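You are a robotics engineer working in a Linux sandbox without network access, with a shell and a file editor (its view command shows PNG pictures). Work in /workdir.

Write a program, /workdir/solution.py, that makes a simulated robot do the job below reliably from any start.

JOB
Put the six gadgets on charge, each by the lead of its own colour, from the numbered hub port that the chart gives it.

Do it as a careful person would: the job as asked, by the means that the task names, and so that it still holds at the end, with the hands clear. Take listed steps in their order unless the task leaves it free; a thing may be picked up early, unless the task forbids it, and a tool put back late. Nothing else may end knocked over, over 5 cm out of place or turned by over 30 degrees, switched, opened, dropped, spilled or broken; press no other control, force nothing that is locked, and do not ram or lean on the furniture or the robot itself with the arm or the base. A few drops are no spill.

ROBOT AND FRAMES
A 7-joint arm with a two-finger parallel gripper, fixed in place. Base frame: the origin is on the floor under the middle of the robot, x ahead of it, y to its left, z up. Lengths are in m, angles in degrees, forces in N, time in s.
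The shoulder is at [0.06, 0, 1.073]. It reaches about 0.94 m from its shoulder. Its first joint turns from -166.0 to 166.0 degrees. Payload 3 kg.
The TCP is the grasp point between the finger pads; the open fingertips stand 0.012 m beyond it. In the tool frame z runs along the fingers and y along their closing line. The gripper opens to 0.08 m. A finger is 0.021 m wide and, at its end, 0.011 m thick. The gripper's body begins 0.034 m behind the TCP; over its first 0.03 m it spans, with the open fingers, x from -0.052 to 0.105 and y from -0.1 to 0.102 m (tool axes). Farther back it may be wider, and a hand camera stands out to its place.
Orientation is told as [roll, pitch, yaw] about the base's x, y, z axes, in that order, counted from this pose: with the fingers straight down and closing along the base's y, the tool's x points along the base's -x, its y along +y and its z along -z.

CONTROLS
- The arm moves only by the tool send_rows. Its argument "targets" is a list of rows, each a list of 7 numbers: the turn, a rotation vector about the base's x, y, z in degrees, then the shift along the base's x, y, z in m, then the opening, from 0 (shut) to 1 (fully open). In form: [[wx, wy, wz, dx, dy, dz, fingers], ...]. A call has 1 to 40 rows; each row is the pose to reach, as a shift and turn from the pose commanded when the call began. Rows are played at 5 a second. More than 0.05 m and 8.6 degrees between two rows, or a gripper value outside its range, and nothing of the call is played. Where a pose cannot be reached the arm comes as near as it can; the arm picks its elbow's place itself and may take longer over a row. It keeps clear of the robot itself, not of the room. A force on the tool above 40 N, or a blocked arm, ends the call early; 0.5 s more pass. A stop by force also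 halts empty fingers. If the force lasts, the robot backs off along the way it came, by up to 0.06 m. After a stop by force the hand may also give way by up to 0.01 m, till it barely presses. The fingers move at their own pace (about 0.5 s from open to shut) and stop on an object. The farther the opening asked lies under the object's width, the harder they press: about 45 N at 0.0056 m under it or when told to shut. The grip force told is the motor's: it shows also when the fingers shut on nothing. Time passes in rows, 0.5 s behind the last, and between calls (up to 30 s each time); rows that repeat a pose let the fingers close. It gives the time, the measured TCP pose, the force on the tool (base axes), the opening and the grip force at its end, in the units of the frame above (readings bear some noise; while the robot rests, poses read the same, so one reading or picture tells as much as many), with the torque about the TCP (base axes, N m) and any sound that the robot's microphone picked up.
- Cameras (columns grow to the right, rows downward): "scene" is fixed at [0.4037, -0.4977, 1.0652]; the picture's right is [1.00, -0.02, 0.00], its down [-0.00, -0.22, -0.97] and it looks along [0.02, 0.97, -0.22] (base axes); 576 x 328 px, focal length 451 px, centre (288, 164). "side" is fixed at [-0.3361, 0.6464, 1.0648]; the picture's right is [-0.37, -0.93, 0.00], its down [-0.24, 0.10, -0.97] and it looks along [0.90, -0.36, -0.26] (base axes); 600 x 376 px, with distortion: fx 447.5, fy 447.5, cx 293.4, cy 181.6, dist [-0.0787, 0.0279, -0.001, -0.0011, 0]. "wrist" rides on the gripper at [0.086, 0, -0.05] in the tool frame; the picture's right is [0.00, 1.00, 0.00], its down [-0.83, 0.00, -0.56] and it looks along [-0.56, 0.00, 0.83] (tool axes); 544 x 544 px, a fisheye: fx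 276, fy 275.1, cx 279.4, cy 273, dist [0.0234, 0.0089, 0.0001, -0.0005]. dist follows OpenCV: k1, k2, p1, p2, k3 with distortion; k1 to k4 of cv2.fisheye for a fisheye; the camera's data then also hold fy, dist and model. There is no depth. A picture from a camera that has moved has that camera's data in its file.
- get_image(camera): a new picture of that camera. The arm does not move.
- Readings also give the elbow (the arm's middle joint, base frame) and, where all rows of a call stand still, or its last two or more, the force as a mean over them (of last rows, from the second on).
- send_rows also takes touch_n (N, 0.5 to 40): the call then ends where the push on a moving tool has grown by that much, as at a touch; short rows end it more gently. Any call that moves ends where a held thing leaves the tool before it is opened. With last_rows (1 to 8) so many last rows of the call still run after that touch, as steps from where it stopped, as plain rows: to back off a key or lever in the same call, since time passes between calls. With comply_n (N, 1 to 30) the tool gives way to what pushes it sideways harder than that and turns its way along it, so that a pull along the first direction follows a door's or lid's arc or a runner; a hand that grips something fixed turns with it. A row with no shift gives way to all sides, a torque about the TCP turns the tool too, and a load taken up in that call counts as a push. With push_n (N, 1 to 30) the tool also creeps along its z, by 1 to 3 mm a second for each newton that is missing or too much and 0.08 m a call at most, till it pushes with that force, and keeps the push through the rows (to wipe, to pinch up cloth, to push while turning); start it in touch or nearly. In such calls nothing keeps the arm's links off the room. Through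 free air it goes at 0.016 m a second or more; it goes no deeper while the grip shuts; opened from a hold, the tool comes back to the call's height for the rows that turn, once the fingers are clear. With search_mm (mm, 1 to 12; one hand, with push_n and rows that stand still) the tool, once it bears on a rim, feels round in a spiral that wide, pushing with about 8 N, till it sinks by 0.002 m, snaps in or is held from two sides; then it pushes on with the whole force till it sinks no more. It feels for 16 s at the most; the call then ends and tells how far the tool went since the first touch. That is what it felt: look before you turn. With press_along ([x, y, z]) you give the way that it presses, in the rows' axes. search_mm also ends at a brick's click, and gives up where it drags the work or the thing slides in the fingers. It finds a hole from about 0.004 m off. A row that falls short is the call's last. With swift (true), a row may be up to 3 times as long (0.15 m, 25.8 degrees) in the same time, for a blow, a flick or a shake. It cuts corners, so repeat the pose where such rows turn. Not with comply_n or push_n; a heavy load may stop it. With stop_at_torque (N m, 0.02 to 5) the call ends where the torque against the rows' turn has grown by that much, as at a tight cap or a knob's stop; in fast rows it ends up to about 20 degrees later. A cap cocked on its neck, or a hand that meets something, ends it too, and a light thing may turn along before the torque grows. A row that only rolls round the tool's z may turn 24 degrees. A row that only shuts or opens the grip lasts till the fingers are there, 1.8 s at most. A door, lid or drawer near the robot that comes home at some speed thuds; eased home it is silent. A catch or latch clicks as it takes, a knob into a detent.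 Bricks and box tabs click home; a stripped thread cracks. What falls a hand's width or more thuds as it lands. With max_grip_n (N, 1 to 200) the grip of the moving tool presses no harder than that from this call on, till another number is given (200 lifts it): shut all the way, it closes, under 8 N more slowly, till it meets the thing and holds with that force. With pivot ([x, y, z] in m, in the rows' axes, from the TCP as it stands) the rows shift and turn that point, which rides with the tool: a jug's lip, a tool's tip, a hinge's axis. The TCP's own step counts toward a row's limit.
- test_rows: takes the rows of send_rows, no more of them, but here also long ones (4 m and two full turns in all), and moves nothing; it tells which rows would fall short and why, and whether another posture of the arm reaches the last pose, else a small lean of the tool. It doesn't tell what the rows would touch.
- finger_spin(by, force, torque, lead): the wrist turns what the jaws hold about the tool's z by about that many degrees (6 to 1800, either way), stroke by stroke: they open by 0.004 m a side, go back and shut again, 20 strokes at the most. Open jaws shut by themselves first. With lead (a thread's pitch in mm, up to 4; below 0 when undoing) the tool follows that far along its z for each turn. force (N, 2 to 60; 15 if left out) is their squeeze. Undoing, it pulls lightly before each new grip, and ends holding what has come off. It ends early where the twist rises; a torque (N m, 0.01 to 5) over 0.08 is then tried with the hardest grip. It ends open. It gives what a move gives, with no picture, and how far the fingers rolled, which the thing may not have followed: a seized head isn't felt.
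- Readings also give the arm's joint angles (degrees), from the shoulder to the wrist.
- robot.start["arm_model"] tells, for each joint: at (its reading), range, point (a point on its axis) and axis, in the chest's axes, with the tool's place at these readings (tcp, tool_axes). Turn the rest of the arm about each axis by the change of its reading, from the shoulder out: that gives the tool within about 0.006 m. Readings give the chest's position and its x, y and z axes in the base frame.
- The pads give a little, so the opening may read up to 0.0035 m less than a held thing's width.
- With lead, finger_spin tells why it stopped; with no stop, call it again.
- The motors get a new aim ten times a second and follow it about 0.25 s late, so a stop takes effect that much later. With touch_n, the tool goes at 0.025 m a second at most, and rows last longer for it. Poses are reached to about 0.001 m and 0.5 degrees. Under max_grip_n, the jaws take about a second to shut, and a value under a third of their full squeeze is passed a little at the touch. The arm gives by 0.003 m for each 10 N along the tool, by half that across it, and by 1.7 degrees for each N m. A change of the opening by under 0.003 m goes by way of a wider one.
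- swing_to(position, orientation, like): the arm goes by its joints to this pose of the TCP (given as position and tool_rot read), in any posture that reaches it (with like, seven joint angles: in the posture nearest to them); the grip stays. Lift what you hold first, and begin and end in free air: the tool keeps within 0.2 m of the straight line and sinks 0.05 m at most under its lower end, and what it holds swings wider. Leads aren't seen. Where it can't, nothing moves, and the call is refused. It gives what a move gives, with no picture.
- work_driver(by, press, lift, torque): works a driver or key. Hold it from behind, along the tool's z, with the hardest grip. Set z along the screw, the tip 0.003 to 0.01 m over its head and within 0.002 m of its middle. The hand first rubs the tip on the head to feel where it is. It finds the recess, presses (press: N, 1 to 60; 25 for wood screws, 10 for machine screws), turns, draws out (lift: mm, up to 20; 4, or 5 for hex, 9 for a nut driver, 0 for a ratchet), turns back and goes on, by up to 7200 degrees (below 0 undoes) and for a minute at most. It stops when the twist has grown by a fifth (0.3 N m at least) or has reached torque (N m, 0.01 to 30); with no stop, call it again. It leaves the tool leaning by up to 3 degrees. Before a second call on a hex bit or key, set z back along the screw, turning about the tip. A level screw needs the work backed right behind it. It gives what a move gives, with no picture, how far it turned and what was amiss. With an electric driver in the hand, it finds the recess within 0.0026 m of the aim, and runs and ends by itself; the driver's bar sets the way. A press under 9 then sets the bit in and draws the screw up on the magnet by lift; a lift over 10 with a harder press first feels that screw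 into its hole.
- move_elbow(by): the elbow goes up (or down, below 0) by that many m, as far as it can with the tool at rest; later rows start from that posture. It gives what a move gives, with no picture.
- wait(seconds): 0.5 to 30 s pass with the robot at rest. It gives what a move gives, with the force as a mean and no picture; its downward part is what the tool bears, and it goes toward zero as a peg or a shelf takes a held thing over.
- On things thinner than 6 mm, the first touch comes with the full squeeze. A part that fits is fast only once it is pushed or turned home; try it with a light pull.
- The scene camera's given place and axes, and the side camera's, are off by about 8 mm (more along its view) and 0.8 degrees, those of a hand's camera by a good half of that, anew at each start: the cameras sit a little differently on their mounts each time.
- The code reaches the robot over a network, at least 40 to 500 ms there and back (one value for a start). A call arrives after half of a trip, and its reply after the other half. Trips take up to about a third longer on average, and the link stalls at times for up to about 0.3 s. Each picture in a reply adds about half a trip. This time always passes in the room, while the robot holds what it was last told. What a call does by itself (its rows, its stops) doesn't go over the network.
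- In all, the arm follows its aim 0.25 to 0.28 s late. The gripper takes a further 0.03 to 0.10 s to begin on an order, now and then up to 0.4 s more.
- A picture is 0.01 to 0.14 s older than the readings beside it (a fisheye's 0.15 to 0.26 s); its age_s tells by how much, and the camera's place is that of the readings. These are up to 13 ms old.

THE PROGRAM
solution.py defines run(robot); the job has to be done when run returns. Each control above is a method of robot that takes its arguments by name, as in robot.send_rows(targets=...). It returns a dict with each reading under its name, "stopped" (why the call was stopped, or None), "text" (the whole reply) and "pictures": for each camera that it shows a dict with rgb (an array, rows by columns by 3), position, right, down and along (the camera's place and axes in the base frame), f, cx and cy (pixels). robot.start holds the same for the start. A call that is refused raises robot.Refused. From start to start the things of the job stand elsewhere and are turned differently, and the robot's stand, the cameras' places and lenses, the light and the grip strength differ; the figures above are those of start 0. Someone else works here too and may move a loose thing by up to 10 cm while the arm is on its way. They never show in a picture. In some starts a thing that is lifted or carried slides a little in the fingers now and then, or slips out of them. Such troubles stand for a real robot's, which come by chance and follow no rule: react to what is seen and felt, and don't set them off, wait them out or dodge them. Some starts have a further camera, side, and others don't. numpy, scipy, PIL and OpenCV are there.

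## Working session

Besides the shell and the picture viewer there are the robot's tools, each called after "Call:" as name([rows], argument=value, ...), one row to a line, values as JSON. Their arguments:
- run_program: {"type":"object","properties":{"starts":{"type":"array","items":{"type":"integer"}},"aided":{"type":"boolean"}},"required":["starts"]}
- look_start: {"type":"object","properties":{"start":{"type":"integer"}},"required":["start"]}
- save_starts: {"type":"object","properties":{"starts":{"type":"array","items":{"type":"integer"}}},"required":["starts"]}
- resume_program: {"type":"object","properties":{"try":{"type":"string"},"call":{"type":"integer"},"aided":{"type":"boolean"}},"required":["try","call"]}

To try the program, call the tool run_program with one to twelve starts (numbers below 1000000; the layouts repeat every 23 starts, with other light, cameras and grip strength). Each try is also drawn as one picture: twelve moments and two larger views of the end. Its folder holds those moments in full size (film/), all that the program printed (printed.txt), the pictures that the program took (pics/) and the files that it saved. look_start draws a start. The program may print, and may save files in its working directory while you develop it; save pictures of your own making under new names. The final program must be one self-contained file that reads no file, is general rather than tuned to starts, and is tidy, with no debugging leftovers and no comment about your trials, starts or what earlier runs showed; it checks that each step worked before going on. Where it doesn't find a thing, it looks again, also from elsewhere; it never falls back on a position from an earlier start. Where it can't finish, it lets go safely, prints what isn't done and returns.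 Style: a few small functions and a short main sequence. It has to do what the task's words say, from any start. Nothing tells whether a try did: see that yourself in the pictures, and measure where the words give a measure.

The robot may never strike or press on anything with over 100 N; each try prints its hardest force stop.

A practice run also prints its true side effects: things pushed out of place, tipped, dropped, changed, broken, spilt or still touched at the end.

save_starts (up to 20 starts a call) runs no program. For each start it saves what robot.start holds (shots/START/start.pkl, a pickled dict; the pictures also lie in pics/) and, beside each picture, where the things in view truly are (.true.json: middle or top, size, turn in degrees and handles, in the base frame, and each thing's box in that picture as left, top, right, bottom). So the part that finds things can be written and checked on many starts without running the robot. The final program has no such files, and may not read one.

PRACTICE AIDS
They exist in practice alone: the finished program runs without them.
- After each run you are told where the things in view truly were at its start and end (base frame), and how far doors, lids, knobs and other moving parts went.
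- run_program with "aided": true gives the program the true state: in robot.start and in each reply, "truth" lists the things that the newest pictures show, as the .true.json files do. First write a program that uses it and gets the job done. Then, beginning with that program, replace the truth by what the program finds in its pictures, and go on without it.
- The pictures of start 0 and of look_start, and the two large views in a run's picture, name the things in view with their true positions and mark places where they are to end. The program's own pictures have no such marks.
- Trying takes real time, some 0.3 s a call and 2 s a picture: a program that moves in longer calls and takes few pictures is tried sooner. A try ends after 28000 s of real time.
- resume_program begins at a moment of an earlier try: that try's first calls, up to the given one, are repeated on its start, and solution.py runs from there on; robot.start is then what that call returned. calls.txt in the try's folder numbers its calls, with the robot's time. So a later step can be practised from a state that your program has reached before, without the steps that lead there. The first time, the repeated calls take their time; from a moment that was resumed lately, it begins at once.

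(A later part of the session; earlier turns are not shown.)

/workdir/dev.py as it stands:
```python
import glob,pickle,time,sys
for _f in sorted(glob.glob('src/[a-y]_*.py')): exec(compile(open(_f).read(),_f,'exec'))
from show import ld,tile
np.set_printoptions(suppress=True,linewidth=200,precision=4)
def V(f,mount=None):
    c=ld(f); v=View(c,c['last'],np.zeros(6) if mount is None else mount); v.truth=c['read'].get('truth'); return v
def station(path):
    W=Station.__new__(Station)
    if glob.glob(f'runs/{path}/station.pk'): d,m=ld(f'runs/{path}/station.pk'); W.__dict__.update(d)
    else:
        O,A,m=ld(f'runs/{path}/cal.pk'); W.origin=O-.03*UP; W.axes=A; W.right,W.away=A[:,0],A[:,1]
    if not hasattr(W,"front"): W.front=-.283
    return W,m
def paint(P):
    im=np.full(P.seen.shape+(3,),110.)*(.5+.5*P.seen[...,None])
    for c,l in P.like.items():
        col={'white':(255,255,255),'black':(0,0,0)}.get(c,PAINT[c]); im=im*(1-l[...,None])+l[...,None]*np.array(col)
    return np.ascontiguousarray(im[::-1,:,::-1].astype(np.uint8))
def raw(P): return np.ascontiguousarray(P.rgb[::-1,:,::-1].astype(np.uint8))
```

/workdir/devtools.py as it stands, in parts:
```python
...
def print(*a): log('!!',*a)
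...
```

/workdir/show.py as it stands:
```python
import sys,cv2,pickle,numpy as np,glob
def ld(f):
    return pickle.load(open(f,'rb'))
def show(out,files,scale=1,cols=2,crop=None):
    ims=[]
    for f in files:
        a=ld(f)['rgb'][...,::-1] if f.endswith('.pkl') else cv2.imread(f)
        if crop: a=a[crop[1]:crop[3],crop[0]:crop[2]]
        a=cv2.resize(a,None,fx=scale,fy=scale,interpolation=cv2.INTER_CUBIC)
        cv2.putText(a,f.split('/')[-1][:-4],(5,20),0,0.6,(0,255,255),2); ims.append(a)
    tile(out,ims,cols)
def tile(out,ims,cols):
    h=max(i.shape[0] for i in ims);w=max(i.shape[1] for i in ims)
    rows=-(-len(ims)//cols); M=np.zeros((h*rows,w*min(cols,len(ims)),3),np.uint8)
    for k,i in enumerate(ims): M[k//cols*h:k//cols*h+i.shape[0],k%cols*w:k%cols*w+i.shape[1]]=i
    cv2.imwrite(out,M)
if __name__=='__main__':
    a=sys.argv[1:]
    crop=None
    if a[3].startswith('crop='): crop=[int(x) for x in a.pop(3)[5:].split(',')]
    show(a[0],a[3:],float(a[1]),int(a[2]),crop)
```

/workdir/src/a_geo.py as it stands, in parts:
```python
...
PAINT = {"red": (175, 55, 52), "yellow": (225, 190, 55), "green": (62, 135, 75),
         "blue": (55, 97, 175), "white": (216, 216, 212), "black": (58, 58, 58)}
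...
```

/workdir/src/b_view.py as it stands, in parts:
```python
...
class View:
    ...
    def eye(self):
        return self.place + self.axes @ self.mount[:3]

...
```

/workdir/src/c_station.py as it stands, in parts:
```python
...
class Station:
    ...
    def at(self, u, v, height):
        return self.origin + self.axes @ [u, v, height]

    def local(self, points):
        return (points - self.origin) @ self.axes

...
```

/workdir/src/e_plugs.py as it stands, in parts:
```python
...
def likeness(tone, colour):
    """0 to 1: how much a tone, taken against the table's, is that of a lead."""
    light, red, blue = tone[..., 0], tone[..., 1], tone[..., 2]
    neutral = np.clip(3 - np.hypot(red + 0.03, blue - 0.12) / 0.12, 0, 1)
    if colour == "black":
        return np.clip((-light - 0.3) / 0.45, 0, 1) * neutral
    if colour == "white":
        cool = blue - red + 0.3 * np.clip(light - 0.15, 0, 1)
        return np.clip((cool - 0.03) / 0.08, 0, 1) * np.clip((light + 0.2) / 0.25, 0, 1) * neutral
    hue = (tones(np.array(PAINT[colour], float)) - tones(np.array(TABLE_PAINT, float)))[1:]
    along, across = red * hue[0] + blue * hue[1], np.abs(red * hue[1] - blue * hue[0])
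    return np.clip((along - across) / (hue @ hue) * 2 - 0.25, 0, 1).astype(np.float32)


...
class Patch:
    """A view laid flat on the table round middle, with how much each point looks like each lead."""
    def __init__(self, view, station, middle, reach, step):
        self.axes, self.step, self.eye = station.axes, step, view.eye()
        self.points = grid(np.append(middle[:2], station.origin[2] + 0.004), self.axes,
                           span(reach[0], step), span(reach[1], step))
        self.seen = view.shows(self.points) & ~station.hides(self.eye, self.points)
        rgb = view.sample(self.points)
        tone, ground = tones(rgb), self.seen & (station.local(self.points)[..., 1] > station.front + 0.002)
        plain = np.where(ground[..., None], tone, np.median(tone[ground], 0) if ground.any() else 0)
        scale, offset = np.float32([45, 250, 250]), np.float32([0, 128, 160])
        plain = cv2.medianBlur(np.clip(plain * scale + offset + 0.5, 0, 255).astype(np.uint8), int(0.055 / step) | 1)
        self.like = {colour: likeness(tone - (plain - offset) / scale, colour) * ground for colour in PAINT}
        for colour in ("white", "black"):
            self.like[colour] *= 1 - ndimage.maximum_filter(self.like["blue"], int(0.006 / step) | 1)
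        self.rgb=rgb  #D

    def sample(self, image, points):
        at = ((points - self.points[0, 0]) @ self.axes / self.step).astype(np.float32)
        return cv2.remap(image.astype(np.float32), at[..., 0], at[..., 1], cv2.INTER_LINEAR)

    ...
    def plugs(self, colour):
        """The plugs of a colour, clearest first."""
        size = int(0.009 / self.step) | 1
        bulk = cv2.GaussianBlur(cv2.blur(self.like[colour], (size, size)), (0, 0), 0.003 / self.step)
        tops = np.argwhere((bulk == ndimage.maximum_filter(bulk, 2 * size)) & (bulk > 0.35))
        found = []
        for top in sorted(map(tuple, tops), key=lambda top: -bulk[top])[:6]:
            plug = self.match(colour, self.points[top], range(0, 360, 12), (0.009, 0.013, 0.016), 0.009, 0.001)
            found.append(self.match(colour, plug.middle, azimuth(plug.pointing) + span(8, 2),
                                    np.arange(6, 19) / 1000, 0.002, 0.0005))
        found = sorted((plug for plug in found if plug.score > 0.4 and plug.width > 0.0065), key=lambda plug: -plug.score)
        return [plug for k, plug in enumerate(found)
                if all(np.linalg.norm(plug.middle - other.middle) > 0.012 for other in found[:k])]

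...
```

View /workdir/v/a.png

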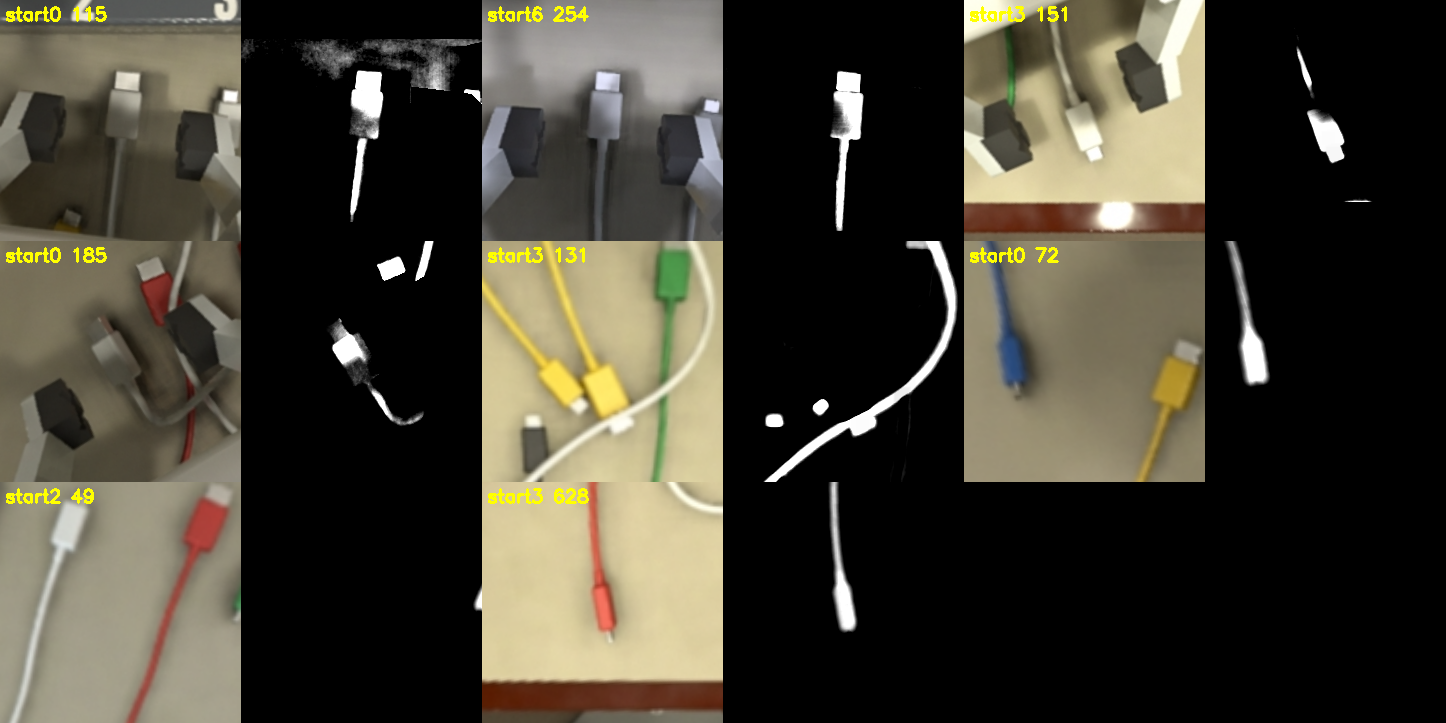

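```bash
cd /workdir && python3 - <<'E'
def sub(f,a,b,n=1):
    s=open(f).read(); assert a in s,(f,a); open(f,'w').write(s.replace(a,b) if n==0 else s.replace(a,b,n))
f='src/e_plugs.py'
sub(f,'np.clip((light + 0.2) / 0.25, 0, 1) * neutral','np.clip((light + 0.4) / 0.25, 0, 1) * neutral')
sub(f,'plug.width > 0.0065','plug.width > 0.0045')
sub(f,'np.arange(6, 19) / 1000','np.arange(4, 19) / 1000')
sub(f,'(0.009, 0.013, 0.016)','(0.007, 0.010, 0.013, 0.016)')
sub(f,'''            self.like[colour] *= 1 - ndimage.maximum_filter(self.like["blue"], int(0.006 / step) | 1)
''','''            self.like[colour] *= 1 - ndimage.maximum_filter(self.like["blue"], int(0.006 / step) | 1)
        self.like["white"] *= 1 - np.clip(2 * ndimage.maximum_filter(self.like["black"], int(0.004 / step) | 1) - 1, 0, 1)
''')
E
cat > ev.py <<'E'
import os; os.environ['OPENBLAS_NUM_THREADS']='1'
exec(open('dev.py').read())
# ev.py glob...  detector against truth
n=0; hits=[]; seenk=set()
for pat in sys.argv[1:]:
  for f in sorted(glob.glob(pat)):
    run=f.split('/')[1]; W,m=station(run); v=V(f,m)
    T=[t for t in v.truth or [] if 'plug' in t['name'] and t['centre'][2]<.76]
    ov='_ov' in f
    key=(run,ov,tuple(np.round(np.array([t['centre'] for t in T]).ravel(),2)))
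    if key in seenk: continue
    seenk.add(key)
    P=Patch(v,W,W.at(0,-.13,0),(.46,.17),.001) if ov else Patch(v,W,v.tcp,(.06,.06),.0005)
    cols=list(PAINT) if ov else ['white']
    D=[(c,p) for c in cols for p in P.plugs(c)]
    used=set(); out=[]
    for t in T:
        c=np.array(t['centre']); c=v.eye()+(c-v.eye())*(v.eye()[2]-W.origin[2]-.004)/(v.eye()[2]-c[2])
        near=[(k,d) for k,d in enumerate(D) if np.linalg.norm(d[1].middle-c)<.014]
        if near:
            k,(col,p)=max(near,key=lambda e:e[1][1].score); used.add(k); e=p.middle+p.pointing*(.0045 if 'hub' in t['name'] else .0035)-c
            hits.append((col,p.score,e@p.pointing*1000,t['tilt']))
            if abs(e@p.pointing)>.004 and t['tilt']>80: out.append(f"OFF {col} {e@p.pointing*1000:.0f} s{p.score:.2f}")
        elif ov and P.sample(P.seen,c[None,None])[0,0]>.9: out.append(f"MISS {t['name'][0]} {(W.local(c)[:2]*1000).round()} t{t['tilt']}")
    out+=[f"FALSE {c} {(W.local(p.middle)[:2]*1000).round()} w{p.width*1000:.0f} s{p.score:.2f}" for k,(c,p) in enumerate(D) if k not in used and c!='black' and p.score>.5 and ov]
    B=[p for c,p in D if c=='black' and p.score>.5]
    if len(B)>2: out.append('BLACKS '+' '.join(f"{(W.local(p.middle)[:2]*1000).round()} w{p.width*1000:.0f} s{p.score:.2f}" for p in B))
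    if out: print(f[5:-4],' | '.join(out))
for c in PAINT:
    a=np.array([h[1:] for h in hits if h[0]==c])
    if len(a): print(c,len(a),'score',np.percentile(a[:,0],[0,10,50]).round(2),'along',np.percentile(a[:,1],[5,50,95]).round(1))
E
(python3 ev.py 'runs/018_*/*_ov.pkl' 'runs/015_start6/*_ov.pkl' > /tmp/a.txt &  python3 ev.py 'runs/015_start[03]/*_ov.pkl' > /tmp/b.txt; wait); python3 ev.py 'runs/015*/*_pre.pkl' >/tmp/c.txt; cat /tmp/a.txt /tmp/b.txt /tmp/c.txt | sed 's/ \+/ /g' | cut -c1-200
```

```text
018_start13/081_ov MISS g [-139. -163.] t87 | FALSE yellow [-216. -119.] w6 s0.62 | FALSE yellow [-180. -139.] w6 s0.53 | FALSE white [-127. -150.] w5 s0.51
018_start13/109_ov MISS g [-139. -163.] t87 | FALSE yellow [-216. -120.] w6 s0.63 | FALSE yellow [-181. -138.] w5 s0.52 | FALSE white [-127. -149.] w6 s0.50
018_start20/046_ov OFF red 11 s0.50
018_start20/109_ov OFF yellow 8 s0.56
015_start6/157_ov MISS g [ 95. -94.] t90
015_start6/284_ov OFF red 8 s0.53 | OFF white 6 s0.80
015_start6/299_ov OFF white 7 s0.79
015_start6/348_ov OFF red -4 s0.66
015_start6/363_ov FALSE white [ 147. -136.] w7 s0.55
015_start6/404_ov OFF white 8 s0.73 | FALSE white [ 149. -130.] w7 s0.62 | BLACKS [ 84. -240.] w5 s0.74 [ 165. -127.] w11 s0.68 [ 132. -158.] w7 s0.65
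015_start6/424_ov MISS g [ 162. -245.] t90 | FALSE white [ 149. -129.] w7 s0.57
015_start6/443_ov FALSE white [ 146. -134.] w8 s0.51
015_start6/458_ov OFF black 14 s0.69 | MISS g [ 42. -244.] t92 | FALSE white [ 262. -130.] w5 s0.60 | FALSE white [ 148. -129.] w7 s0.58 | BLACKS [ 165. -127.] w12 s0.80 [ 242. -135.] w7 s0.69 [ 79. -
015_start6/488_ov OFF white -4 s0.69 | BLACKS [ 115. -141.] w11 s0.74 [ 241. -137.] w9 s0.61 [ 86. -137.] w16 s0.54
015_start6/509_ov OFF black 14 s0.63 | OFF white 6 s0.52 | BLACKS [ 56. -134.] w15 s0.79 [ 68. -156.] w12 s0.71 [ 242. -135.] w9 s0.63
015_start6/525_ov OFF white 17 s0.65 | BLACKS [ 9. -132.] w15 s0.84 [ 15. -165.] w12 s0.76 [ 242. -136.] w8 s0.58
015_start6/562_ov MISS g [ -7. -243.] t22 | OFF white -7 s0.71
015_start6/606_ov OFF black 15 s0.59 | FALSE white [ 266. -129.] w5 s0.52 | BLACKS [ -24. -115.] w9 s0.82 [ -43. -142.] w8 s0.81 [ 242. -136.] w8 s0.59
015_start6/626_ov OFF white -6 s0.71 | BLACKS [ 2. -115.] w15 s0.84 [ -31. -147.] w11 s0.81 [ 242. -136.] w9 s0.62
015_start6/642_ov OFF white -5 s0.72 | BLACKS [ 2. -125.] w10 s0.82 [ -48. -170.] w8 s0.80 [ 242. -136.] w9 s0.63
015_start6/658_ov OFF white -6 s0.72 | BLACKS [ -5. -124.] w10 s0.83 [ -48. -170.] w7 s0.80 [ 242. -136.] w8 s0.64
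015_start6/674_ov OFF black 14 s0.65 | MISS g [ 49. -240.] t90 | FALSE white [ 266. -128.] w5 s0.53 | BLACKS [ -6. -123.] w10 s0.83 [ -48. -170.] w8 s0.80 [ 242. -135.] w9 s0.65
015_start6/690_ov OFF white -5 s0.67 | BLACKS [ 8. -132.] w10 s0.81 [ 242. -136.] w9 s0.62 [ -47. -171.] w7 s0.59
015_start6/706_ov OFF white -4 s0.76 | BLACKS [ 1. -130.] w9 s0.85 [ -46. -171.] w8 s0.83 [ 242. -135.] w7 s0.67
015_start6/725_ov OFF black 14 s0.67 | MISS g [ 59. -241.] t90 | FALSE white [ 261. -130.] w5 s0.62 | BLACKS [ -47. -172.] w8 s0.82 [ -9. -151.] w8 s0.82 [ 242. -135.] w7 s0.67
015_start6/755_ov OFF black 14 s0.70 | MISS g [ 59. -241.] t90 | BLACKS [ -33. -193.] w12 s0.85 [ -69. -255.] w16 s0.75 [ 242. -135.] w7 s0.70
015_start6/782_ov MISS g [ 59. -241.] t90
015_start6/802_ov MISS g [ 59. -241.] t90
red 94 score [0.5 0.76 0.8 ] along [-1. 0.1 1.6]
yellow 60 score [0.55 0.73 0.77] along [-1.1 -0.2 0.7]
green 34 score [0.6 0.68 0.75] along [-1.8 -0.3 2.4]
blue 39 score [0.64 0.65 0.71] along [-1.7 -0.3 0.9]
white 103 score [0.41 0.66 0.8 ] along [-4.3 0.9 4.2]
black 6 score [0.59 0.61 0.66] along [13.7 14.2 14.5]
015_start0/180_ov OFF red 9 s0.56
015_start0/694_ov OFF white 5 s0.79
015_start0/710_ov OFF white 4 s0.81
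015_start3/115_ov OFF yellow -5 s0.62
015_start3/172_ov FALSE white [ 48. -184.] w5 s0.64
015_start3/271_ov OFF red -8 s0.48 | OFF white 11 s0.64 | FALSE white [ 54. -180.] w5 s0.64
015_start3/313_ov MISS g [ 181. -152.] t90
015_start3/350_ov MISS g [ 181. -152.] t90
015_start3/419_ov MISS g [ 186. -159.] t90 | FALSE white [ 203. -160.] w6 s0.52
015_start3/457_ov MISS h [ 194. -145.] t90
015_start3/510_ov FALSE white [ 195. -169.] w6 s0.54 | BLACKS [ 174. -241.] w16 s0.78 [ 134. -178.] w6 s0.62 [ 278. -150.] w5 s0.52
015_start3/525_ov MISS h [ 173. -199.] t88
015_start3/600_ov FALSE yellow [-67. -48.] w5 s0.66
015_start3/612_ov FALSE yellow [-76. -48.] w5 s0.68
015_start3/628_ov FALSE yellow [-77. -84.] w5 s0.58
015_start3/688_ov OFF white 9 s0.82
red 65 score [0.48 0.57 0.72] along [-0.7 0.2 1. ]
yellow 51 score [0.54 0.6 0.74] along [-1.8 -0.4 0.2]
green 49 score [0.6 0.68 0.73] along [-1.1 -0. 0.8]
blue 27 score [0.67 0.69 0.74] along [-1.1 -0.4 0.6]
white 75 score [0.64 0.78 0.82] along [-0.6 1. 3.9]
015_start0/185_pre OFF white 8 s0.58
015_start21/073_pre OFF white 9 s0.54
015_start3/151_pre OFF white 5 s0.65
015_start3/177_pre OFF white 15 s0.83
015_start6/254_pre OFF white 7 s0.69
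015_start6/288_pre OFF white 5 s0.73
015_start6/303_pre OFF white 5 s0.76
015_start6/413_pre OFF white 6 s0.77
white 27 score [0.54 0.66 0.78] along [-1.7 0.7 10.1]
```

```bash
cd /workdir && ls && wc -l src/*.py && cat mk.sh && cat src/a_geo.py src/b_view.py
```

```text
__pycache__
dev.py
devtools.py
ev.py
exp.py
lg.py
lib.py
m2.py
mk.sh
mont.py
ovs.py
pics
runs
shots
show.py
solution.py
src
start0
t1.py
t2.py
t3.py
t4.py
t5.py
v
   89 src/a_geo.py
   64 src/b_view.py
  252 src/c_station.py
  183 src/d_arm.py
  108 src/e_plugs.py
  227 src/f_job.py
  923 total
#!/bin/bash
# ./mk.sh [experiment.py] -> development build; ./mk.sh final -> clean build
if [ "$1" = final ]; then cat src/[a-y]_*.py | grep -v '#D$' > solution.py; else cat src/[a-y]_*.py devtools.py $1 > solution.py; fi
python3 -m py_compile solution.py
"""Puts six gadgets on charge: each lead goes from the hub port on the chart to its gadget."""
import functools
import time

import cv2
import numpy as np
from numpy.lib.stride_tricks import sliding_window_view
from scipy import ndimage
from scipy.linalg import block_diag
from scipy.optimize import least_squares, linear_sum_assignment
from scipy.spatial.transform import Rotation

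UP = np.array([0.0, 0.0, 1.0])
DOWN_TOOL = np.diag([-1.0, 1.0, -1.0])
SHOULDER = np.array([0.06, 0.0, 1.073])
PAINT = {"red": (175, 55, 52), "yellow": (225, 190, 55), "green": (62, 135, 75),
         "blue": (55, 97, 175), "white": (216, 216, 212), "black": (58, 58, 58)}
TABLE_PAINT = (200, 193, 165)
HUB_HEIGHT = 0.030
PORT_PITCH = 0.060
PORT_SIZE = (0.013, 0.0055)
SOCKET_SIZE = (0.009, 0.004)
HAND = np.array([(x, y, z) for x, half, z in [
    (-8, 22, 12), (8, 22, 12), (-10, 35, -12), (10, 35, -12), (-17, 100, -36), (17, 100, -36), (-30, 100, -65),
    (30, 100, -65), (-53, 35, -46), (-53, 35, -82), (94, 16, -50), (109, 16, -69), (-45, 30, -120), (-45, 30, -160),
    (-50, 30, -200), (-50, 30, -240), (-50, 30, -280), (0, 50, -200)] for y in np.linspace(-half, half, 9)]) / 1000
DEBUG = {}  #D


class Trouble(Exception):
    """A step did not work."""


# ---------------------------------------------------------------- geometry

def unit(vector):
    vector = np.asarray(vector, float)
    return vector / np.linalg.norm(vector, axis=-1, keepdims=True)


def turn(axis, degrees):
    return Rotation.from_rotvec(unit(axis) * np.radians(degrees)).as_matrix()


def matrix(rotvec):
    return Rotation.from_rotvec(rotvec).as_matrix()


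def rotvec(rotation):
    return Rotation.from_matrix(rotation).as_rotvec()


def heading(degrees):
    return np.array([np.cos(np.radians(degrees)), np.sin(np.radians(degrees)), 0.0])


def azimuth(vector):
    return np.degrees(np.arctan2(vector[1], vector[0]))


def grid(origin, axes, xs, ys):
    """Points of a plane, rows along ys and columns along xs."""
    return origin + xs[None, :, None] * axes[:, 0] + ys[:, None, None] * axes[:, 1]


def span(half, step):
    count = int(round(half / step))
    return np.arange(-count, count + 1) * step


def between(start, end, count):
    """Evenly spaced poses after start, up to end."""
    spin = rotvec(end[1] @ start[1].T)
    return [(start[0] + (end[0] - start[0]) * part, matrix(spin * part) @ start[1])
            for part in np.arange(1, count + 1) / count]


def unrolled(start, end, count):
    """Like between, but only the fingers' direction changes on the way; the roll is that of the end."""
    tilt = np.cross(end[1][:, 2], start[1][:, 2])
    angle = np.arctan2(np.linalg.norm(tilt), end[1][:, 2] @ start[1][:, 2])
    return between((start[0], matrix(tilt * angle / max(np.linalg.norm(tilt), 1e-9)) @ end[1]), end, count)


def tool_pose(reading):
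    rotation = Rotation.from_euler("xyz", reading["tool_rot"], degrees=True).as_matrix()
    return np.array(reading["position"], float), rotation @ DOWN_TOOL


# ---------------------------------------------------------------- pictures

class View:
    """A picture of the wrist camera; mount is its shared correction (shift, rotation vector)."""

    def __init__(self, picture, reading, mount):
        self.rgb = np.asarray(picture["rgb"], np.float32)
        self.light = self.rgb.mean(-1)
        self.place = np.array(picture["position"], float)
        self.axes = np.array([picture["right"], picture["down"], picture["along"]], float).T
        self.focal = np.array([picture["f"], picture.get("fy", picture["f"])])
        self.centre = np.array([picture["cx"], picture["cy"]])
        self.dist = picture["dist"]
        self.tcp, self.tool = tool_pose(reading)
        self.opening = reading["grip_width"]
        self.mount = mount

    def eye(self):
        return self.place + self.axes @ self.mount[:3]

    def pixels(self, points):
        local = (points - self.eye()) @ (self.axes @ matrix(self.mount[3:]))
        radius = np.hypot(local[..., 0], local[..., 1]) + 1e-12
        angle = np.arctan2(radius, local[..., 2])
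        bent = angle * np.polyval([*self.dist[3::-1], 1.0], angle ** 2)
        return self.centre + self.focal * local[..., :2] * (bent / radius)[..., None]

    def sample(self, points, image=None):
        """The picture's values (or those of an image made from it) at a 2D array of points."""
        at = self.pixels(points).astype(np.float32)
        return cv2.remap(self.rgb if image is None else image, at[..., 0], at[..., 1],
                         cv2.INTER_LINEAR, borderMode=cv2.BORDER_REPLICATE)

    def shows(self, points):
        """Which points lie in the picture and are not hidden by the hand."""
        at = self.pixels(points) - self.centre
        seen = (np.abs(at).max(-1) < 258) & (np.linalg.norm(at, axis=-1) < 305)
        eye = (self.eye() - self.tcp) @ self.tool
        ray = (points - self.tcp) @ self.tool - eye
        for face in (0.012, 0.004, -0.004, -0.012):
            part = (face - eye[0]) / np.minimum(ray[..., 0], -1e-9)
            y, z = np.abs(eye[1] + part * ray[..., 1]), eye[2] + part * ray[..., 2]
            finger = (z < 0.016) & (y > self.opening / 2 - 0.004) & (y < self.opening / 2 + 0.026 - 0.6 * z)
            seen &= ~((part < 1) & (finger | (z < -0.030)))
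        return seen


def tones(rgb):
    """Log brightness, redness and blueness."""
    log = np.log(rgb + 6.0)
    return np.stack([log.mean(-1), log[..., 0] - log[..., 1], log[..., 2] - log[..., 1]], -1)


def peak(score):
    """The highest point of a 2D score as fractional (row, column), and its value."""
    top = np.array(np.unravel_index(np.argmax(score), score.shape))
    at = top.astype(float)
    for axis, step in enumerate(np.eye(2, dtype=int)):
        if 0 < top[axis] < score.shape[axis] - 1:
            before, middle, after = (score[tuple(top + k * step)] for k in (-1, 0, 1))
            at[axis] += 0.5 * (before - after) / min(before - 2 * middle + after, -1e-9)
    return at, score[tuple(top)]
```

```bash
cd /workdir && cat src/c_station.py src/d_arm.py
```

```text
# ---------------------------------------------------------------- hub, gadgets and chart

def facing(away):
    """Axes of the work: to the right, away from the robot, up."""
    away = unit([away[0], away[1], 0.0])
    return np.array([np.cross(away, UP), away, UP]).T


def digit_rows(flat, step, shortest, longest):
    """Rows of six light marks on a dark ground: (clearness, first, last) in pixels, best first."""
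    size = int(longest / 11 / step) | 1
    marks = cv2.morphologyEx(flat, cv2.MORPH_TOPHAT, np.ones((size, size), np.uint8))
    marks = cv2.GaussianBlur(marks, (0, 0), size / 8)
    spots = np.argwhere((marks == ndimage.maximum_filter(marks, size)) & (marks > 0.15))
    first, last = (spots[k] for k in np.triu_indices(len(spots), 1))
    length = np.linalg.norm(last - first, axis=1) * step
    first, last = (end[(length > shortest) & (length < longest)] for end in (first, last))
    line = first[:, None] + (last - first)[:, None] * np.linspace(0, 1, 11)[:, None]
    values = ndimage.map_coordinates(marks, line.transpose(2, 0, 1), order=1)
    clearness = values[:, ::2].min(1) - values[:, 1::2].max(1)
    return [(clearness[k], first[k], last[k]) for k in np.argsort(-clearness) if clearness[k] > 0.08]


def hub_likeness(view, origin, axes):
    """How well the picture agrees with a grey, numbered hub at origin and a wooden rack behind it."""
    us, vs = span(0.24, 0.003), span(0.08, 0.003)
    u, v = np.meshgrid(us, vs)
    expected = np.zeros(u.shape + (2,), np.float32)
    expected[v > 0.02] = (-0.6, -0.6)
    expected[(np.abs(u) < 0.187) & (np.abs(v + 0.015) < 0.03)] = (-0.8, 0.6)
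    expected[(np.abs(u) < 0.18) & (np.abs(u % PORT_PITCH - 0.03) < 0.006) & (np.abs(v + 0.022) < 0.009)] = (0.3, 0.3)
    shown = tones(view.sample(grid(origin, axes, us, vs))) @ np.float32([[1, 0], [0, -1], [0, 1]])
    return cv2.matchTemplate(shown, cv2.blur(expected, (3, 3)), cv2.TM_CCOEFF_NORMED)[0, 0]


def spot_hub(view, top=0.77, step=0.002):
    """The middle of the port row and the axes of the work, from the hub's numbers; or None."""
    points = grid(np.append(view.tcp[:2], top), np.eye(3), span(0.7, step), span(0.7, step))
    flat = np.where(view.shows(points), view.sample(points, tones(view.rgb))[..., 0], 6).astype(np.float32)
    best, found = 0.55, None
    for _, first, last in digit_rows(flat, step, 4.5 * PORT_PITCH, 5.5 * PORT_PITCH)[:12]:
        first, last = points[tuple(first)], points[tuple(last)]
        middle, away = (first + last) / 2, np.cross(UP, last - first)
        axes = facing(away * np.sign(away @ (middle - SHOULDER)))
        likeness = hub_likeness(view, middle + 0.022 * axes[:, 1], axes)
        DEBUG.setdefault('like',[]).append(round(float(likeness),2))  #D
        if likeness > best:
            best, found = likeness, (middle + 0.022 * axes[:, 1], axes)
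    return found


def slot_score(view, middle, axes, reach, size, step=0.0005):
    """How much a level patch round middle looks like a dark slot with a light rim, point by point."""
    u, v = np.meshgrid(span(size[0] / 2 + 0.003, step), span(size[1] / 2 + 0.0025, step))
    edge = np.maximum(np.abs(u) - size[0] / 2, np.abs(v) - size[1] / 2)
    patterns = [cv2.GaussianBlur(np.select([edge < 0, edge < 0.001], [-1, rim]).astype(np.float32), (0, 0), 0.0006 / step)
                for rim in (0.3, 2.5)]
    us, vs = (span(half + step * (count // 2), step) for half, count in zip(reach, edge.shape[::-1]))
    patch = view.sample(grid(middle, axes, us, vs), view.light)
    patch += 3.0 * (np.indices(patch.shape).sum(0) % 2).astype(np.float32)
    points = grid(middle, axes, span(reach[0], step), span(reach[1], step))
    score = np.max([cv2.matchTemplate(patch, pattern, cv2.TM_CCOEFF_NORMED) for pattern in patterns], 0)
    return np.where(view.shows(points), score, 0), points


def best_slot(view, score, points):
    """The pixel of the clearest slot in a score, or None."""
    at, value = peak(score)
    if value < 0.6 or min(at) == 0 or min(np.array(score.shape) - 1 - at) == 0:
        return None
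    return view.pixels(np.array([ndimage.map_coordinates(points[..., k], at[:, None], order=1)[0] for k in range(3)]))


def port_places(origin, axes):
    return origin + np.outer((np.arange(6) - 2.5) * PORT_PITCH, axes[:, 0])


def port_sightings(view, origin, axes, reach):
    """(view, port, pixel) of the ports; the row as a whole is sought within reach first."""
    ports = port_places(origin, axes)
    scores = [slot_score(view, port, axes, (reach, reach), PORT_SIZE) for port in ports]
    together = sum(ndimage.maximum_filter(score, 11) for score, _ in scores)
    shift = grid(0, axes, span(reach, 0.0005), span(reach, 0.0005))[np.unravel_index(
        np.argmax(cv2.blur(together.astype(np.float32), (7, 7))), together.shape)]
    pixels = [best_slot(view, *slot_score(view, port + shift, axes, (0.006, 0.005), PORT_SIZE)) for port in ports]
    return [(view, number, pixel) for number, pixel in enumerate(pixels) if pixel is not None]


def calibrate(views, origin, axes):
    """Fits the hub's place and the camera's mount to the ports as they show in the views."""
    mount, guess = views[0].mount, np.concatenate([origin, [azimuth(axes[:, 1])], views[0].mount])

    def errors(values):
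        mount[:] = values[4:]
        ports = port_places(values[:3], facing(heading(values[3])))
        return np.concatenate([view.pixels(ports[number]) - pixel for view, number, pixel in seen]
                              + [mount / np.repeat([0.02, 0.02], 3)])

    for reach in (0.022, 0.003):
        seen = [entry for view in views for entry in port_sightings(view, origin, axes, reach)]
        if len(seen) < 3 * len(views):
            raise Trouble("the hub's ports do not show")
        guess = least_squares(errors, guess, loss="cauchy", f_scale=1.5 if reach > 0.01 else 0.7, x_scale="jac").x
        origin, axes = guess[:3], facing(heading(guess[3]))
    if np.median(np.abs(errors(guess))) > 1.0:
        raise Trouble("the hub's ports do not fit together")
    DEBUG.update(err=errors(guess),seen=seen)  #D
    return origin, axes


def triangulate(sightings, guess):
    """The point that shows at the given (view, pixel)s, and its worst error in pixels."""
    fit = least_squares(lambda point: np.concatenate([view.pixels(point) - pixel for view, pixel in sightings]),
                        guess, x_scale=0.001)
    return fit.x, np.abs(fit.fun).max()


def socket_candidates(views, origin, axes, step=0.001):
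    """Places behind the hub where several views agree on a slot, clearest first."""
    middle, maps = origin + axes @ [0, 0.06, 0.085], []
    for view in views:
        score, _ = slot_score(view, middle, axes, (0.38, 0.06), SOCKET_SIZE, step / 2)
        maps.append((ndimage.maximum_filter(score, 3).astype(np.float32), (view.eye() - middle) @ axes))
    heights, us, vs = span(0.06, step), span(0.34, step), span(0.03, step)
    votes = np.zeros((len(heights), len(vs), len(us)), np.float32)
    for layer, height in zip(votes, heights):
        scores = []
        for score, eye in maps:
            scale = eye[2] / (eye[2] - height)
            warp = np.array([[2 * scale, 0, ((us[0] - eye[0]) * scale + eye[0] + 0.38) * 2 / step],
                             [0, 2 * scale, ((vs[0] - eye[1]) * scale + eye[1] + 0.06) * 2 / step]])
            scores.append(cv2.warpAffine(score, warp, layer.shape[::-1], flags=cv2.WARP_INVERSE_MAP + cv2.INTER_LINEAR))
        layer[:] = np.sort(scores, 0)[-2] + 0.1 * np.mean(scores, 0)
    tops = np.argwhere((votes == ndimage.maximum_filter(votes, 13)) & (votes > 0.55))
    tops = sorted(tops, key=lambda top: -votes[tuple(top)])
    DEBUG['votes']=[votes[tuple(top)] for top in tops]  #D
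    return [middle + axes @ [us[column], vs[row], heights[layer]] for layer, row, column in tops]


def measure_socket(views, guess, axes):
    """The socket's place and the colour of the top round it, or None."""
    seen = [(view, best_slot(view, *slot_score(view, guess, axes, (0.003, 0.003), SOCKET_SIZE))) for view in views]
    seen = [(view, pixel) for view, pixel in seen if pixel is not None and unit(view.eye() - guess)[2] > 0.55]
    if len(seen) < 2:
        return None
    place, error = triangulate(seen, guess)
    beside = grid(place, axes, np.array([-16, -13, -10, 10, 13, 16]) / 1000, span(0.002, 0.002))
    nearest = max((view for view, _ in seen), key=lambda view: unit(view.eye() - place)[2])
    DEBUG['e']=(error,len(seen))  #D
    return (place, np.median(nearest.sample(beside), (0, 1))) if error < 1.0 else None


def name_colours(samples):
    """Names six colour samples, each colour once, whatever the light: (mismatch, names)."""
    found, known = tones(np.array(samples)), tones(np.array(list(PAINT.values()), float))
    gap = ((found - found.mean(0))[:, None] - (known - known.mean(0))) * [0.6, 1, 1]
    cost = np.linalg.norm(gap, axis=-1)
    rows, columns = linear_sum_assignment(cost)
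    return cost[rows, columns].max(), [list(PAINT)[column] for column in columns]


def find_sockets(views, origin, axes):
    """The socket of each gadget by its colour."""
    found = [measure_socket(views, guess, axes) for guess in socket_candidates(views, origin, axes)[:14]]
    found = [entry for entry in found if entry]
    row, kept = np.median([place @ axes[:, 1] for place, _ in found[:5]] or [0]), []
    for place, colour in found:
        if abs(place @ axes[:, 1] - row) < 0.008 and all(abs((place - other) @ axes[:, 0]) > 0.05 for other, _ in kept):
            kept.append((place, colour))
    mismatch, names = name_colours([colour for _, colour in kept[:6]]) if len(kept) >= 6 else (1, [])
    DEBUG['sock']=mismatch  #D
    if mismatch > 0.6:
        raise Trouble("the gadgets' sockets do not all show")
    return {name: place for name, (place, _) in zip(names, kept)}


def read_chart(views, origin, axes, step=0.001):
    """The port (0 to 5) of each colour, from the lines that end over the chart's numbers."""
    sheet, readings = axes @ turn([1, 0, 0], 60), []
    points = grid(origin + axes @ [0, 0.146, 0.1], sheet, span(0.22, step), span(0.06, step))
    for view in views:
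        flat = np.where(view.shows(points), view.sample(points, tones(view.rgb))[..., 0], 6).astype(np.float32)
        for _, first, last in digit_rows(flat, step, 0.19, 0.30)[:3]:
            ends = sorted((points[tuple(first)], points[tuple(last)]), key=lambda end: end @ axes[:, 0])
            for shift in grid(0, sheet, span(0.005, 0.001), span(0.018, 0.003) + 0.034).reshape(-1, 3):
                stubs = np.linspace(*ends, 6)[None] + shift
                if view.shows(stubs).all():
                    readings.append(name_colours(view.sample(stubs)[0]))
    mismatch, names = min(readings, default=(1, []))
    DEBUG['chart']=mismatch  #D
    if mismatch > 0.5:
        raise Trouble("the chart cannot be read")
    return {name: port for port, name in enumerate(names)}


class Station:
    """Where the hub, the sockets and the table are, and which port each colour gets."""

    def __init__(self, arm):
        top, self.axes = self.search(arm)
        self.origin = top - HUB_HEIGHT * UP
        away, views = self.axes[:, 1], []
        for place, tool in [((0, -0.08, 0.25), leaning(away, 0, -1)), ((0, -0.07, 0.16), leaning(-away, 25))] + [
                ((u, -0.02, 0.21), leaning(away, 40)) for u in (0.24, 0.09, -0.09, -0.24)]:
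            arm.travel(self.at(*place), tool)
            views.append(arm.look())
        top, self.axes = calibrate(views, top, self.axes)
        self.origin, self.ports = top - HUB_HEIGHT * UP, port_places(top, self.axes)
        self.right, self.away = self.axes[:, 0], self.axes[:, 1]
        self.sockets = find_sockets(views[2:], top, self.axes)
        self.chart = read_chart(views, top, self.axes)
        self.front = self.table_front(views[0])

    @staticmethod
    def search(arm):
        for bearing in (20, -20, 60, -60, 0, 40):
            arm.travel(SHOULDER + 0.08 * UP + 0.36 * heading(bearing), leaning(heading(bearing), 0, -1))
            found = spot_hub(arm.look())
            if found:
                return found
        raise Trouble("the hub is nowhere to be seen")

    def table_front(self, view):
        """Where the light table top ends towards the robot."""
        vs = span(0.1, 0.001) - 0.25
        light = np.median(view.sample(grid(self.origin, self.axes, span(0.2, 0.005), vs), view.light), 1)
        return vs[light < 0.7 * np.median(light[-80:])].max(initial=vs[0])

    def at(self, u, v, height):
        return self.origin + self.axes @ [u, v, height]

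    def local(self, points):
        return (points - self.origin) @ self.axes

    def hides(self, eye, points):
        """Which points are hidden from the eye by the hub or the rack, or lie behind them."""
        eye, points = self.local(eye), self.local(points)
        hidden = np.zeros(points.shape[:-1], bool)
        for part in (0, 0.5, 1):
            u, v, _ = np.moveaxis(points + (eye - points) * part * 0.028 / (eye[2] - 0.005), -1, 0)
            hidden |= (np.abs(u) < 0.19) & (v > -0.036) | (np.abs(u) < 0.33) & (v > 0.022) | (v > 0.1)
            hidden |= (np.abs(u) < 0.207) & (np.abs(v + 0.008) < 0.014)
        return hidden

    def clearance(self, place, tool):
        """The least gap between the hand and the hub, its plugs, the rack, the gadgets and the chart."""
        boxes = [(0, 0.19, -0.035, 0.017, HUB_HEIGHT), (0, 0.16, -0.008, 0.008, 0.062),
                 (0, 0.33, 0.022, 0.11, 0.03), (0, 0.26, 0.12, 1, 1)]
        boxes += [(u, 0.055, v - 0.02, v + 0.02, top + 0.03) for u, v, top in self.local(np.array([*self.sockets.values()]))]
        middle, half, front, back, top = np.array(boxes).T[..., None]
        u, v, height = self.local(place + HAND @ tool.T).T
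        return np.max([np.abs(u - middle) - half, front - v, v - back, height - top], 0).min()
# ---------------------------------------------------------------- the arm

class Joints:
    """The arm's kinematics and a planner for postures that keep off the joint limits."""

    def __init__(self, start):
        model, chest = start["arm_model"], np.array(start["chest axes"]).T
        self.zero = np.array(model["at"])
        self.low, self.high = np.array(model["range"]).T
        self.points = np.array(model["point"]) @ chest.T + start["chest position"]
        self.axes = unit(np.array(model["axis"]) @ chest.T)
        self.tcp = chest @ model["tcp"] + start["chest position"]
        self.tool = matrix(rotvec(chest @ np.array(model["tool_axes"]).T))

    def forward(self, path):
        """Tool places, tool axes and Jacobians per degree for an array of postures."""
        spins = matrix((self.axes * np.radians(path - self.zero)[..., None]).reshape(-1, 3)).reshape(-1, 7, 3, 3)
        total, shift = np.tile(np.eye(3), (len(path), 1, 1)), 0
        points, axes = np.zeros((2, len(path), 7, 3))
        for k in range(7):
            points[:, k], axes[:, k] = total @ self.points[k] + shift, total @ self.axes[k]
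            total = total @ spins[:, k]
            shift = points[:, k] - total @ self.points[k]
        places = total @ self.tcp + shift
        jacobians = np.concatenate([np.cross(axes, places[:, None] - points), axes], -1)
        return places, total @ self.tool, np.radians(jacobians.transpose(0, 2, 1))

    def misfit(self, path, poses, weights, loose):
        """Residuals (pose error and strain) and their Jacobians; the loose poses may have any roll."""
        places, tools, jacobians = self.forward(path)
        wanted = np.array([tool for _, tool in poses])
        errors = np.hstack([places - [place for place, _ in poses], rotvec(tools @ wanted.transpose(0, 2, 1))])
        fingers = tools[loose, :, 2]
        errors[loose, 3:] = np.cross(wanted[loose, :, 2], fingers)
        jacobians[loose, 3:] -= fingers[:, :, None] * (fingers[:, None] @ jacobians[loose, 3:])
        weights = np.outer(weights, np.repeat([100.0, 8.0], 3))
        below, above = 4 * np.exp((self.low - path) / 12), 4 * np.exp((path - self.high) / 12)
        return (np.hstack([errors * weights, below + above, path[:, 2:3] / 80]),
                np.hstack([jacobians * weights[..., None], (above - below)[..., None] * np.eye(7) / 12,
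                           np.tile(np.eye(7)[2] / 80, (len(path), 1, 1))]))

    def relax(self, poses, path, start=None, firmness=1.0, loose=slice(0)):
        """Improves a path of postures through the poses, the last of them exactly: (cost, path)."""
        path, count = np.array(path, float), len(poses)
        steps = (np.eye(7 * count) - np.eye(7 * count, k=-7)) / 25 * (start is not None)
        weights = np.append(np.full(count - 1, firmness), 20)
        for _ in range(30):
            moves = steps @ (path - (0 if start is None else start)).ravel()
            errors, jacobians = self.misfit(path, poses, weights, loose)
            slope = steps.T @ moves + np.einsum("nij,ni->nj", jacobians, errors).ravel()
            curve = steps.T @ steps + block_diag(*(jacobians.transpose(0, 2, 1) @ jacobians + 2e-4 * np.eye(7)))
            change = -np.linalg.solve(curve, slope).reshape(count, 7)
            if np.abs(change).max() < 0.2:
                break
            path += change * min(1, 20 / np.abs(change).max())
        return moves @ moves + np.sum(errors ** 2), path

    def postures(self, pose):
        """Distinct postures that reach the pose, as (strain, angles), easiest first."""
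        found = []
        for forearm in (0, -120, 120):
            seed = np.array([azimuth(pose[0] - SHOULDER), 20, 0, 120, forearm, 30, -45.0])
            tool = self.forward(seed[None])[1][0]
            roll = np.degrees(np.arctan2(tool[:, 1] @ pose[1][:, 0], tool[:, 0] @ pose[1][:, 0]))
            roll *= np.sign(self.axes[6] @ self.tool[:, 2])
            for wrist in {np.clip(roll + k, -150, 150) for k in (-360, 0, 360) if abs(roll + k) < 240}:
                cost, path = self.relax([pose], [seed + wrist * np.eye(7)[6]])
                if cost < 12 and all(np.abs(path[0] - other).max() > 25 for _, other in found):
                    found.append((cost, path[0]))
        return sorted(found, key=lambda entry: entry[0])

    def plan(self, start, poses, loose=slice(0)):
        """The easiest path of postures from start through the poses: (cost, path)."""
        parts, paths = np.arange(1, len(poses) + 1)[:, None] / len(poses), []
        for strain, goal in self.postures(poses[-1]):
            path = start + (goal - start) * parts
            for firmness in (0.1, 1.0):
                cost, path = self.relax(poses, path, start, firmness, loose)
            paths.append((cost + 3 * strain, path))
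        if not paths:
            raise Trouble("a pose is out of reach")
        return min(paths, key=lambda entry: entry[0])

    def shortcuts(self, start, path, slack):
        """Drops the postures that a straight swing of the joints passes closely anyway."""
        def close(passed):
            direct = start + (passed[-1] - start) * np.arange(1, len(passed) + 1)[:, None] / len(passed)
            (places, tools, _), (direct_places, direct_tools, _) = self.forward(passed), self.forward(direct)
            gap = max(np.abs(places - direct_places).max(), 0.15 * np.abs(tools - direct_tools)[..., 2].max())
            return len(passed) == 1 or gap < slack and np.abs(passed[-1] - start)[4:].sum() < 100
        kept = []
        while len(path):
            far = max(k for k in range(len(path)) if close(path[:k + 1]))
            start, path = path[far], path[far + 1:]
            kept.append(start)
        return kept


class Arm:
    """The robot's controls in terms of tool poses."""

    def __init__(self, robot):
        self.robot, self.joints = robot, Joints(robot.start)
        self.grip, self.mount = 1.0, np.zeros(6)
        self.held, self.sounds = None, []
        self.note(robot.start)

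    def note(self, reading):
        self.reading = reading
        self.place, self.tool = tool_pose(reading)
        self.angles = np.array(reading["joint angles"])
        self.sounds += (reading.get("heard") or "").replace(",", " ").split()
        return reading

    def rows(self, poses, **options):
        rows = [[*np.degrees(rotvec(tool @ self.tool.T)), *(place - self.place), self.grip] for place, tool in poses]
        return self.note(self.robot.send_rows(targets=np.array(rows).tolist(), **options))

    def line(self, place, tool=None, step=0.04, **options):
        """Goes straight to a pose. Only with touch_n may the move end early."""
        goal = (np.asarray(place), self.tool if tool is None else tool)
        count = max(np.linalg.norm(goal[0] - self.place) / step, np.linalg.norm(rotvec(goal[1] @ self.tool.T)) / 0.14)
        poses = between((self.place, self.tool), goal, int(count) + 1)
        for first in range(0, len(poses), 40):
            if self.rows(poses[first:first + 40], **options)["stopped"]:
                break
        if not (options.get("touch_n") and self.reading["stopped"]):
            self.confirm(goal)
        return self.reading

    def confirm(self, goal):
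        if self.reading["stopped"]:
            raise Trouble(f"the arm was stopped ({self.reading['stopped']})")
        if np.linalg.norm(goal[0] - self.place) > 0.008 or np.linalg.norm(rotvec(goal[1] @ self.tool.T)) > 0.06:
            raise Trouble("the arm fell short")

    def swing(self, angles, goal=None, splits=2):
        place, tool = goal or (part[0] for part in self.joints.forward(angles[None])[:2])
        angles_xyz = Rotation.from_matrix(tool @ DOWN_TOOL.T).as_euler("xyz", degrees=True)
        try:
            self.note(self.robot.swing_to(position=place.tolist(), orientation=angles_xyz.tolist(), like=angles.tolist()))
        except self.robot.Refused:
            if splits:
                self.swing((self.angles + angles) / 2, None, splits - 1)
                self.swing(angles, goal, splits - 1)
            else:
                self.line(place, tool)
        self.confirm((place, tool))

    def follow(self, poses, loose=slice(0), slack=0.025):
        """Passes near the poses and ends at the last, in postures that keep off the joint limits."""
        _, path = self.joints.plan(self.angles, poses, loose)
        *hops, last = self.joints.shortcuts(self.angles, path, slack)
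        for angles in hops:
            self.swing(angles)
        self.swing(last, poses[-1])

    def travel(self, place, tool):
        """Goes through free air with an empty hand, turning the wrist whichever way is easier."""
        self.follow(unrolled((self.place, self.tool), (place, tool), 6), loose=slice(5))

    def fingers(self, grip, **options):
        self.grip = grip
        return self.rows([(self.place, self.tool)], **options)

    def holds(self):
        return self.grip == 0 and self.reading["grip_width"] > 0.006

    def release(self):
        self.fingers(0.33)

    def look(self):
        time.sleep(0.25)
        return View(self.robot.get_image(camera="wrist")["pictures"]["wrist"], self.reading, self.mount)


def leaning(pointing, lean, side=1):
    """Tool axes with the fingers tilted by lean towards a level direction; side 1 puts the camera on that side."""
    sin, cos = np.sin(np.radians(lean)), np.cos(np.radians(lean))
    x, z = side * (cos * pointing + sin * UP), sin * pointing - cos * UP
    return np.array([x, np.cross(z, x), z]).T
```

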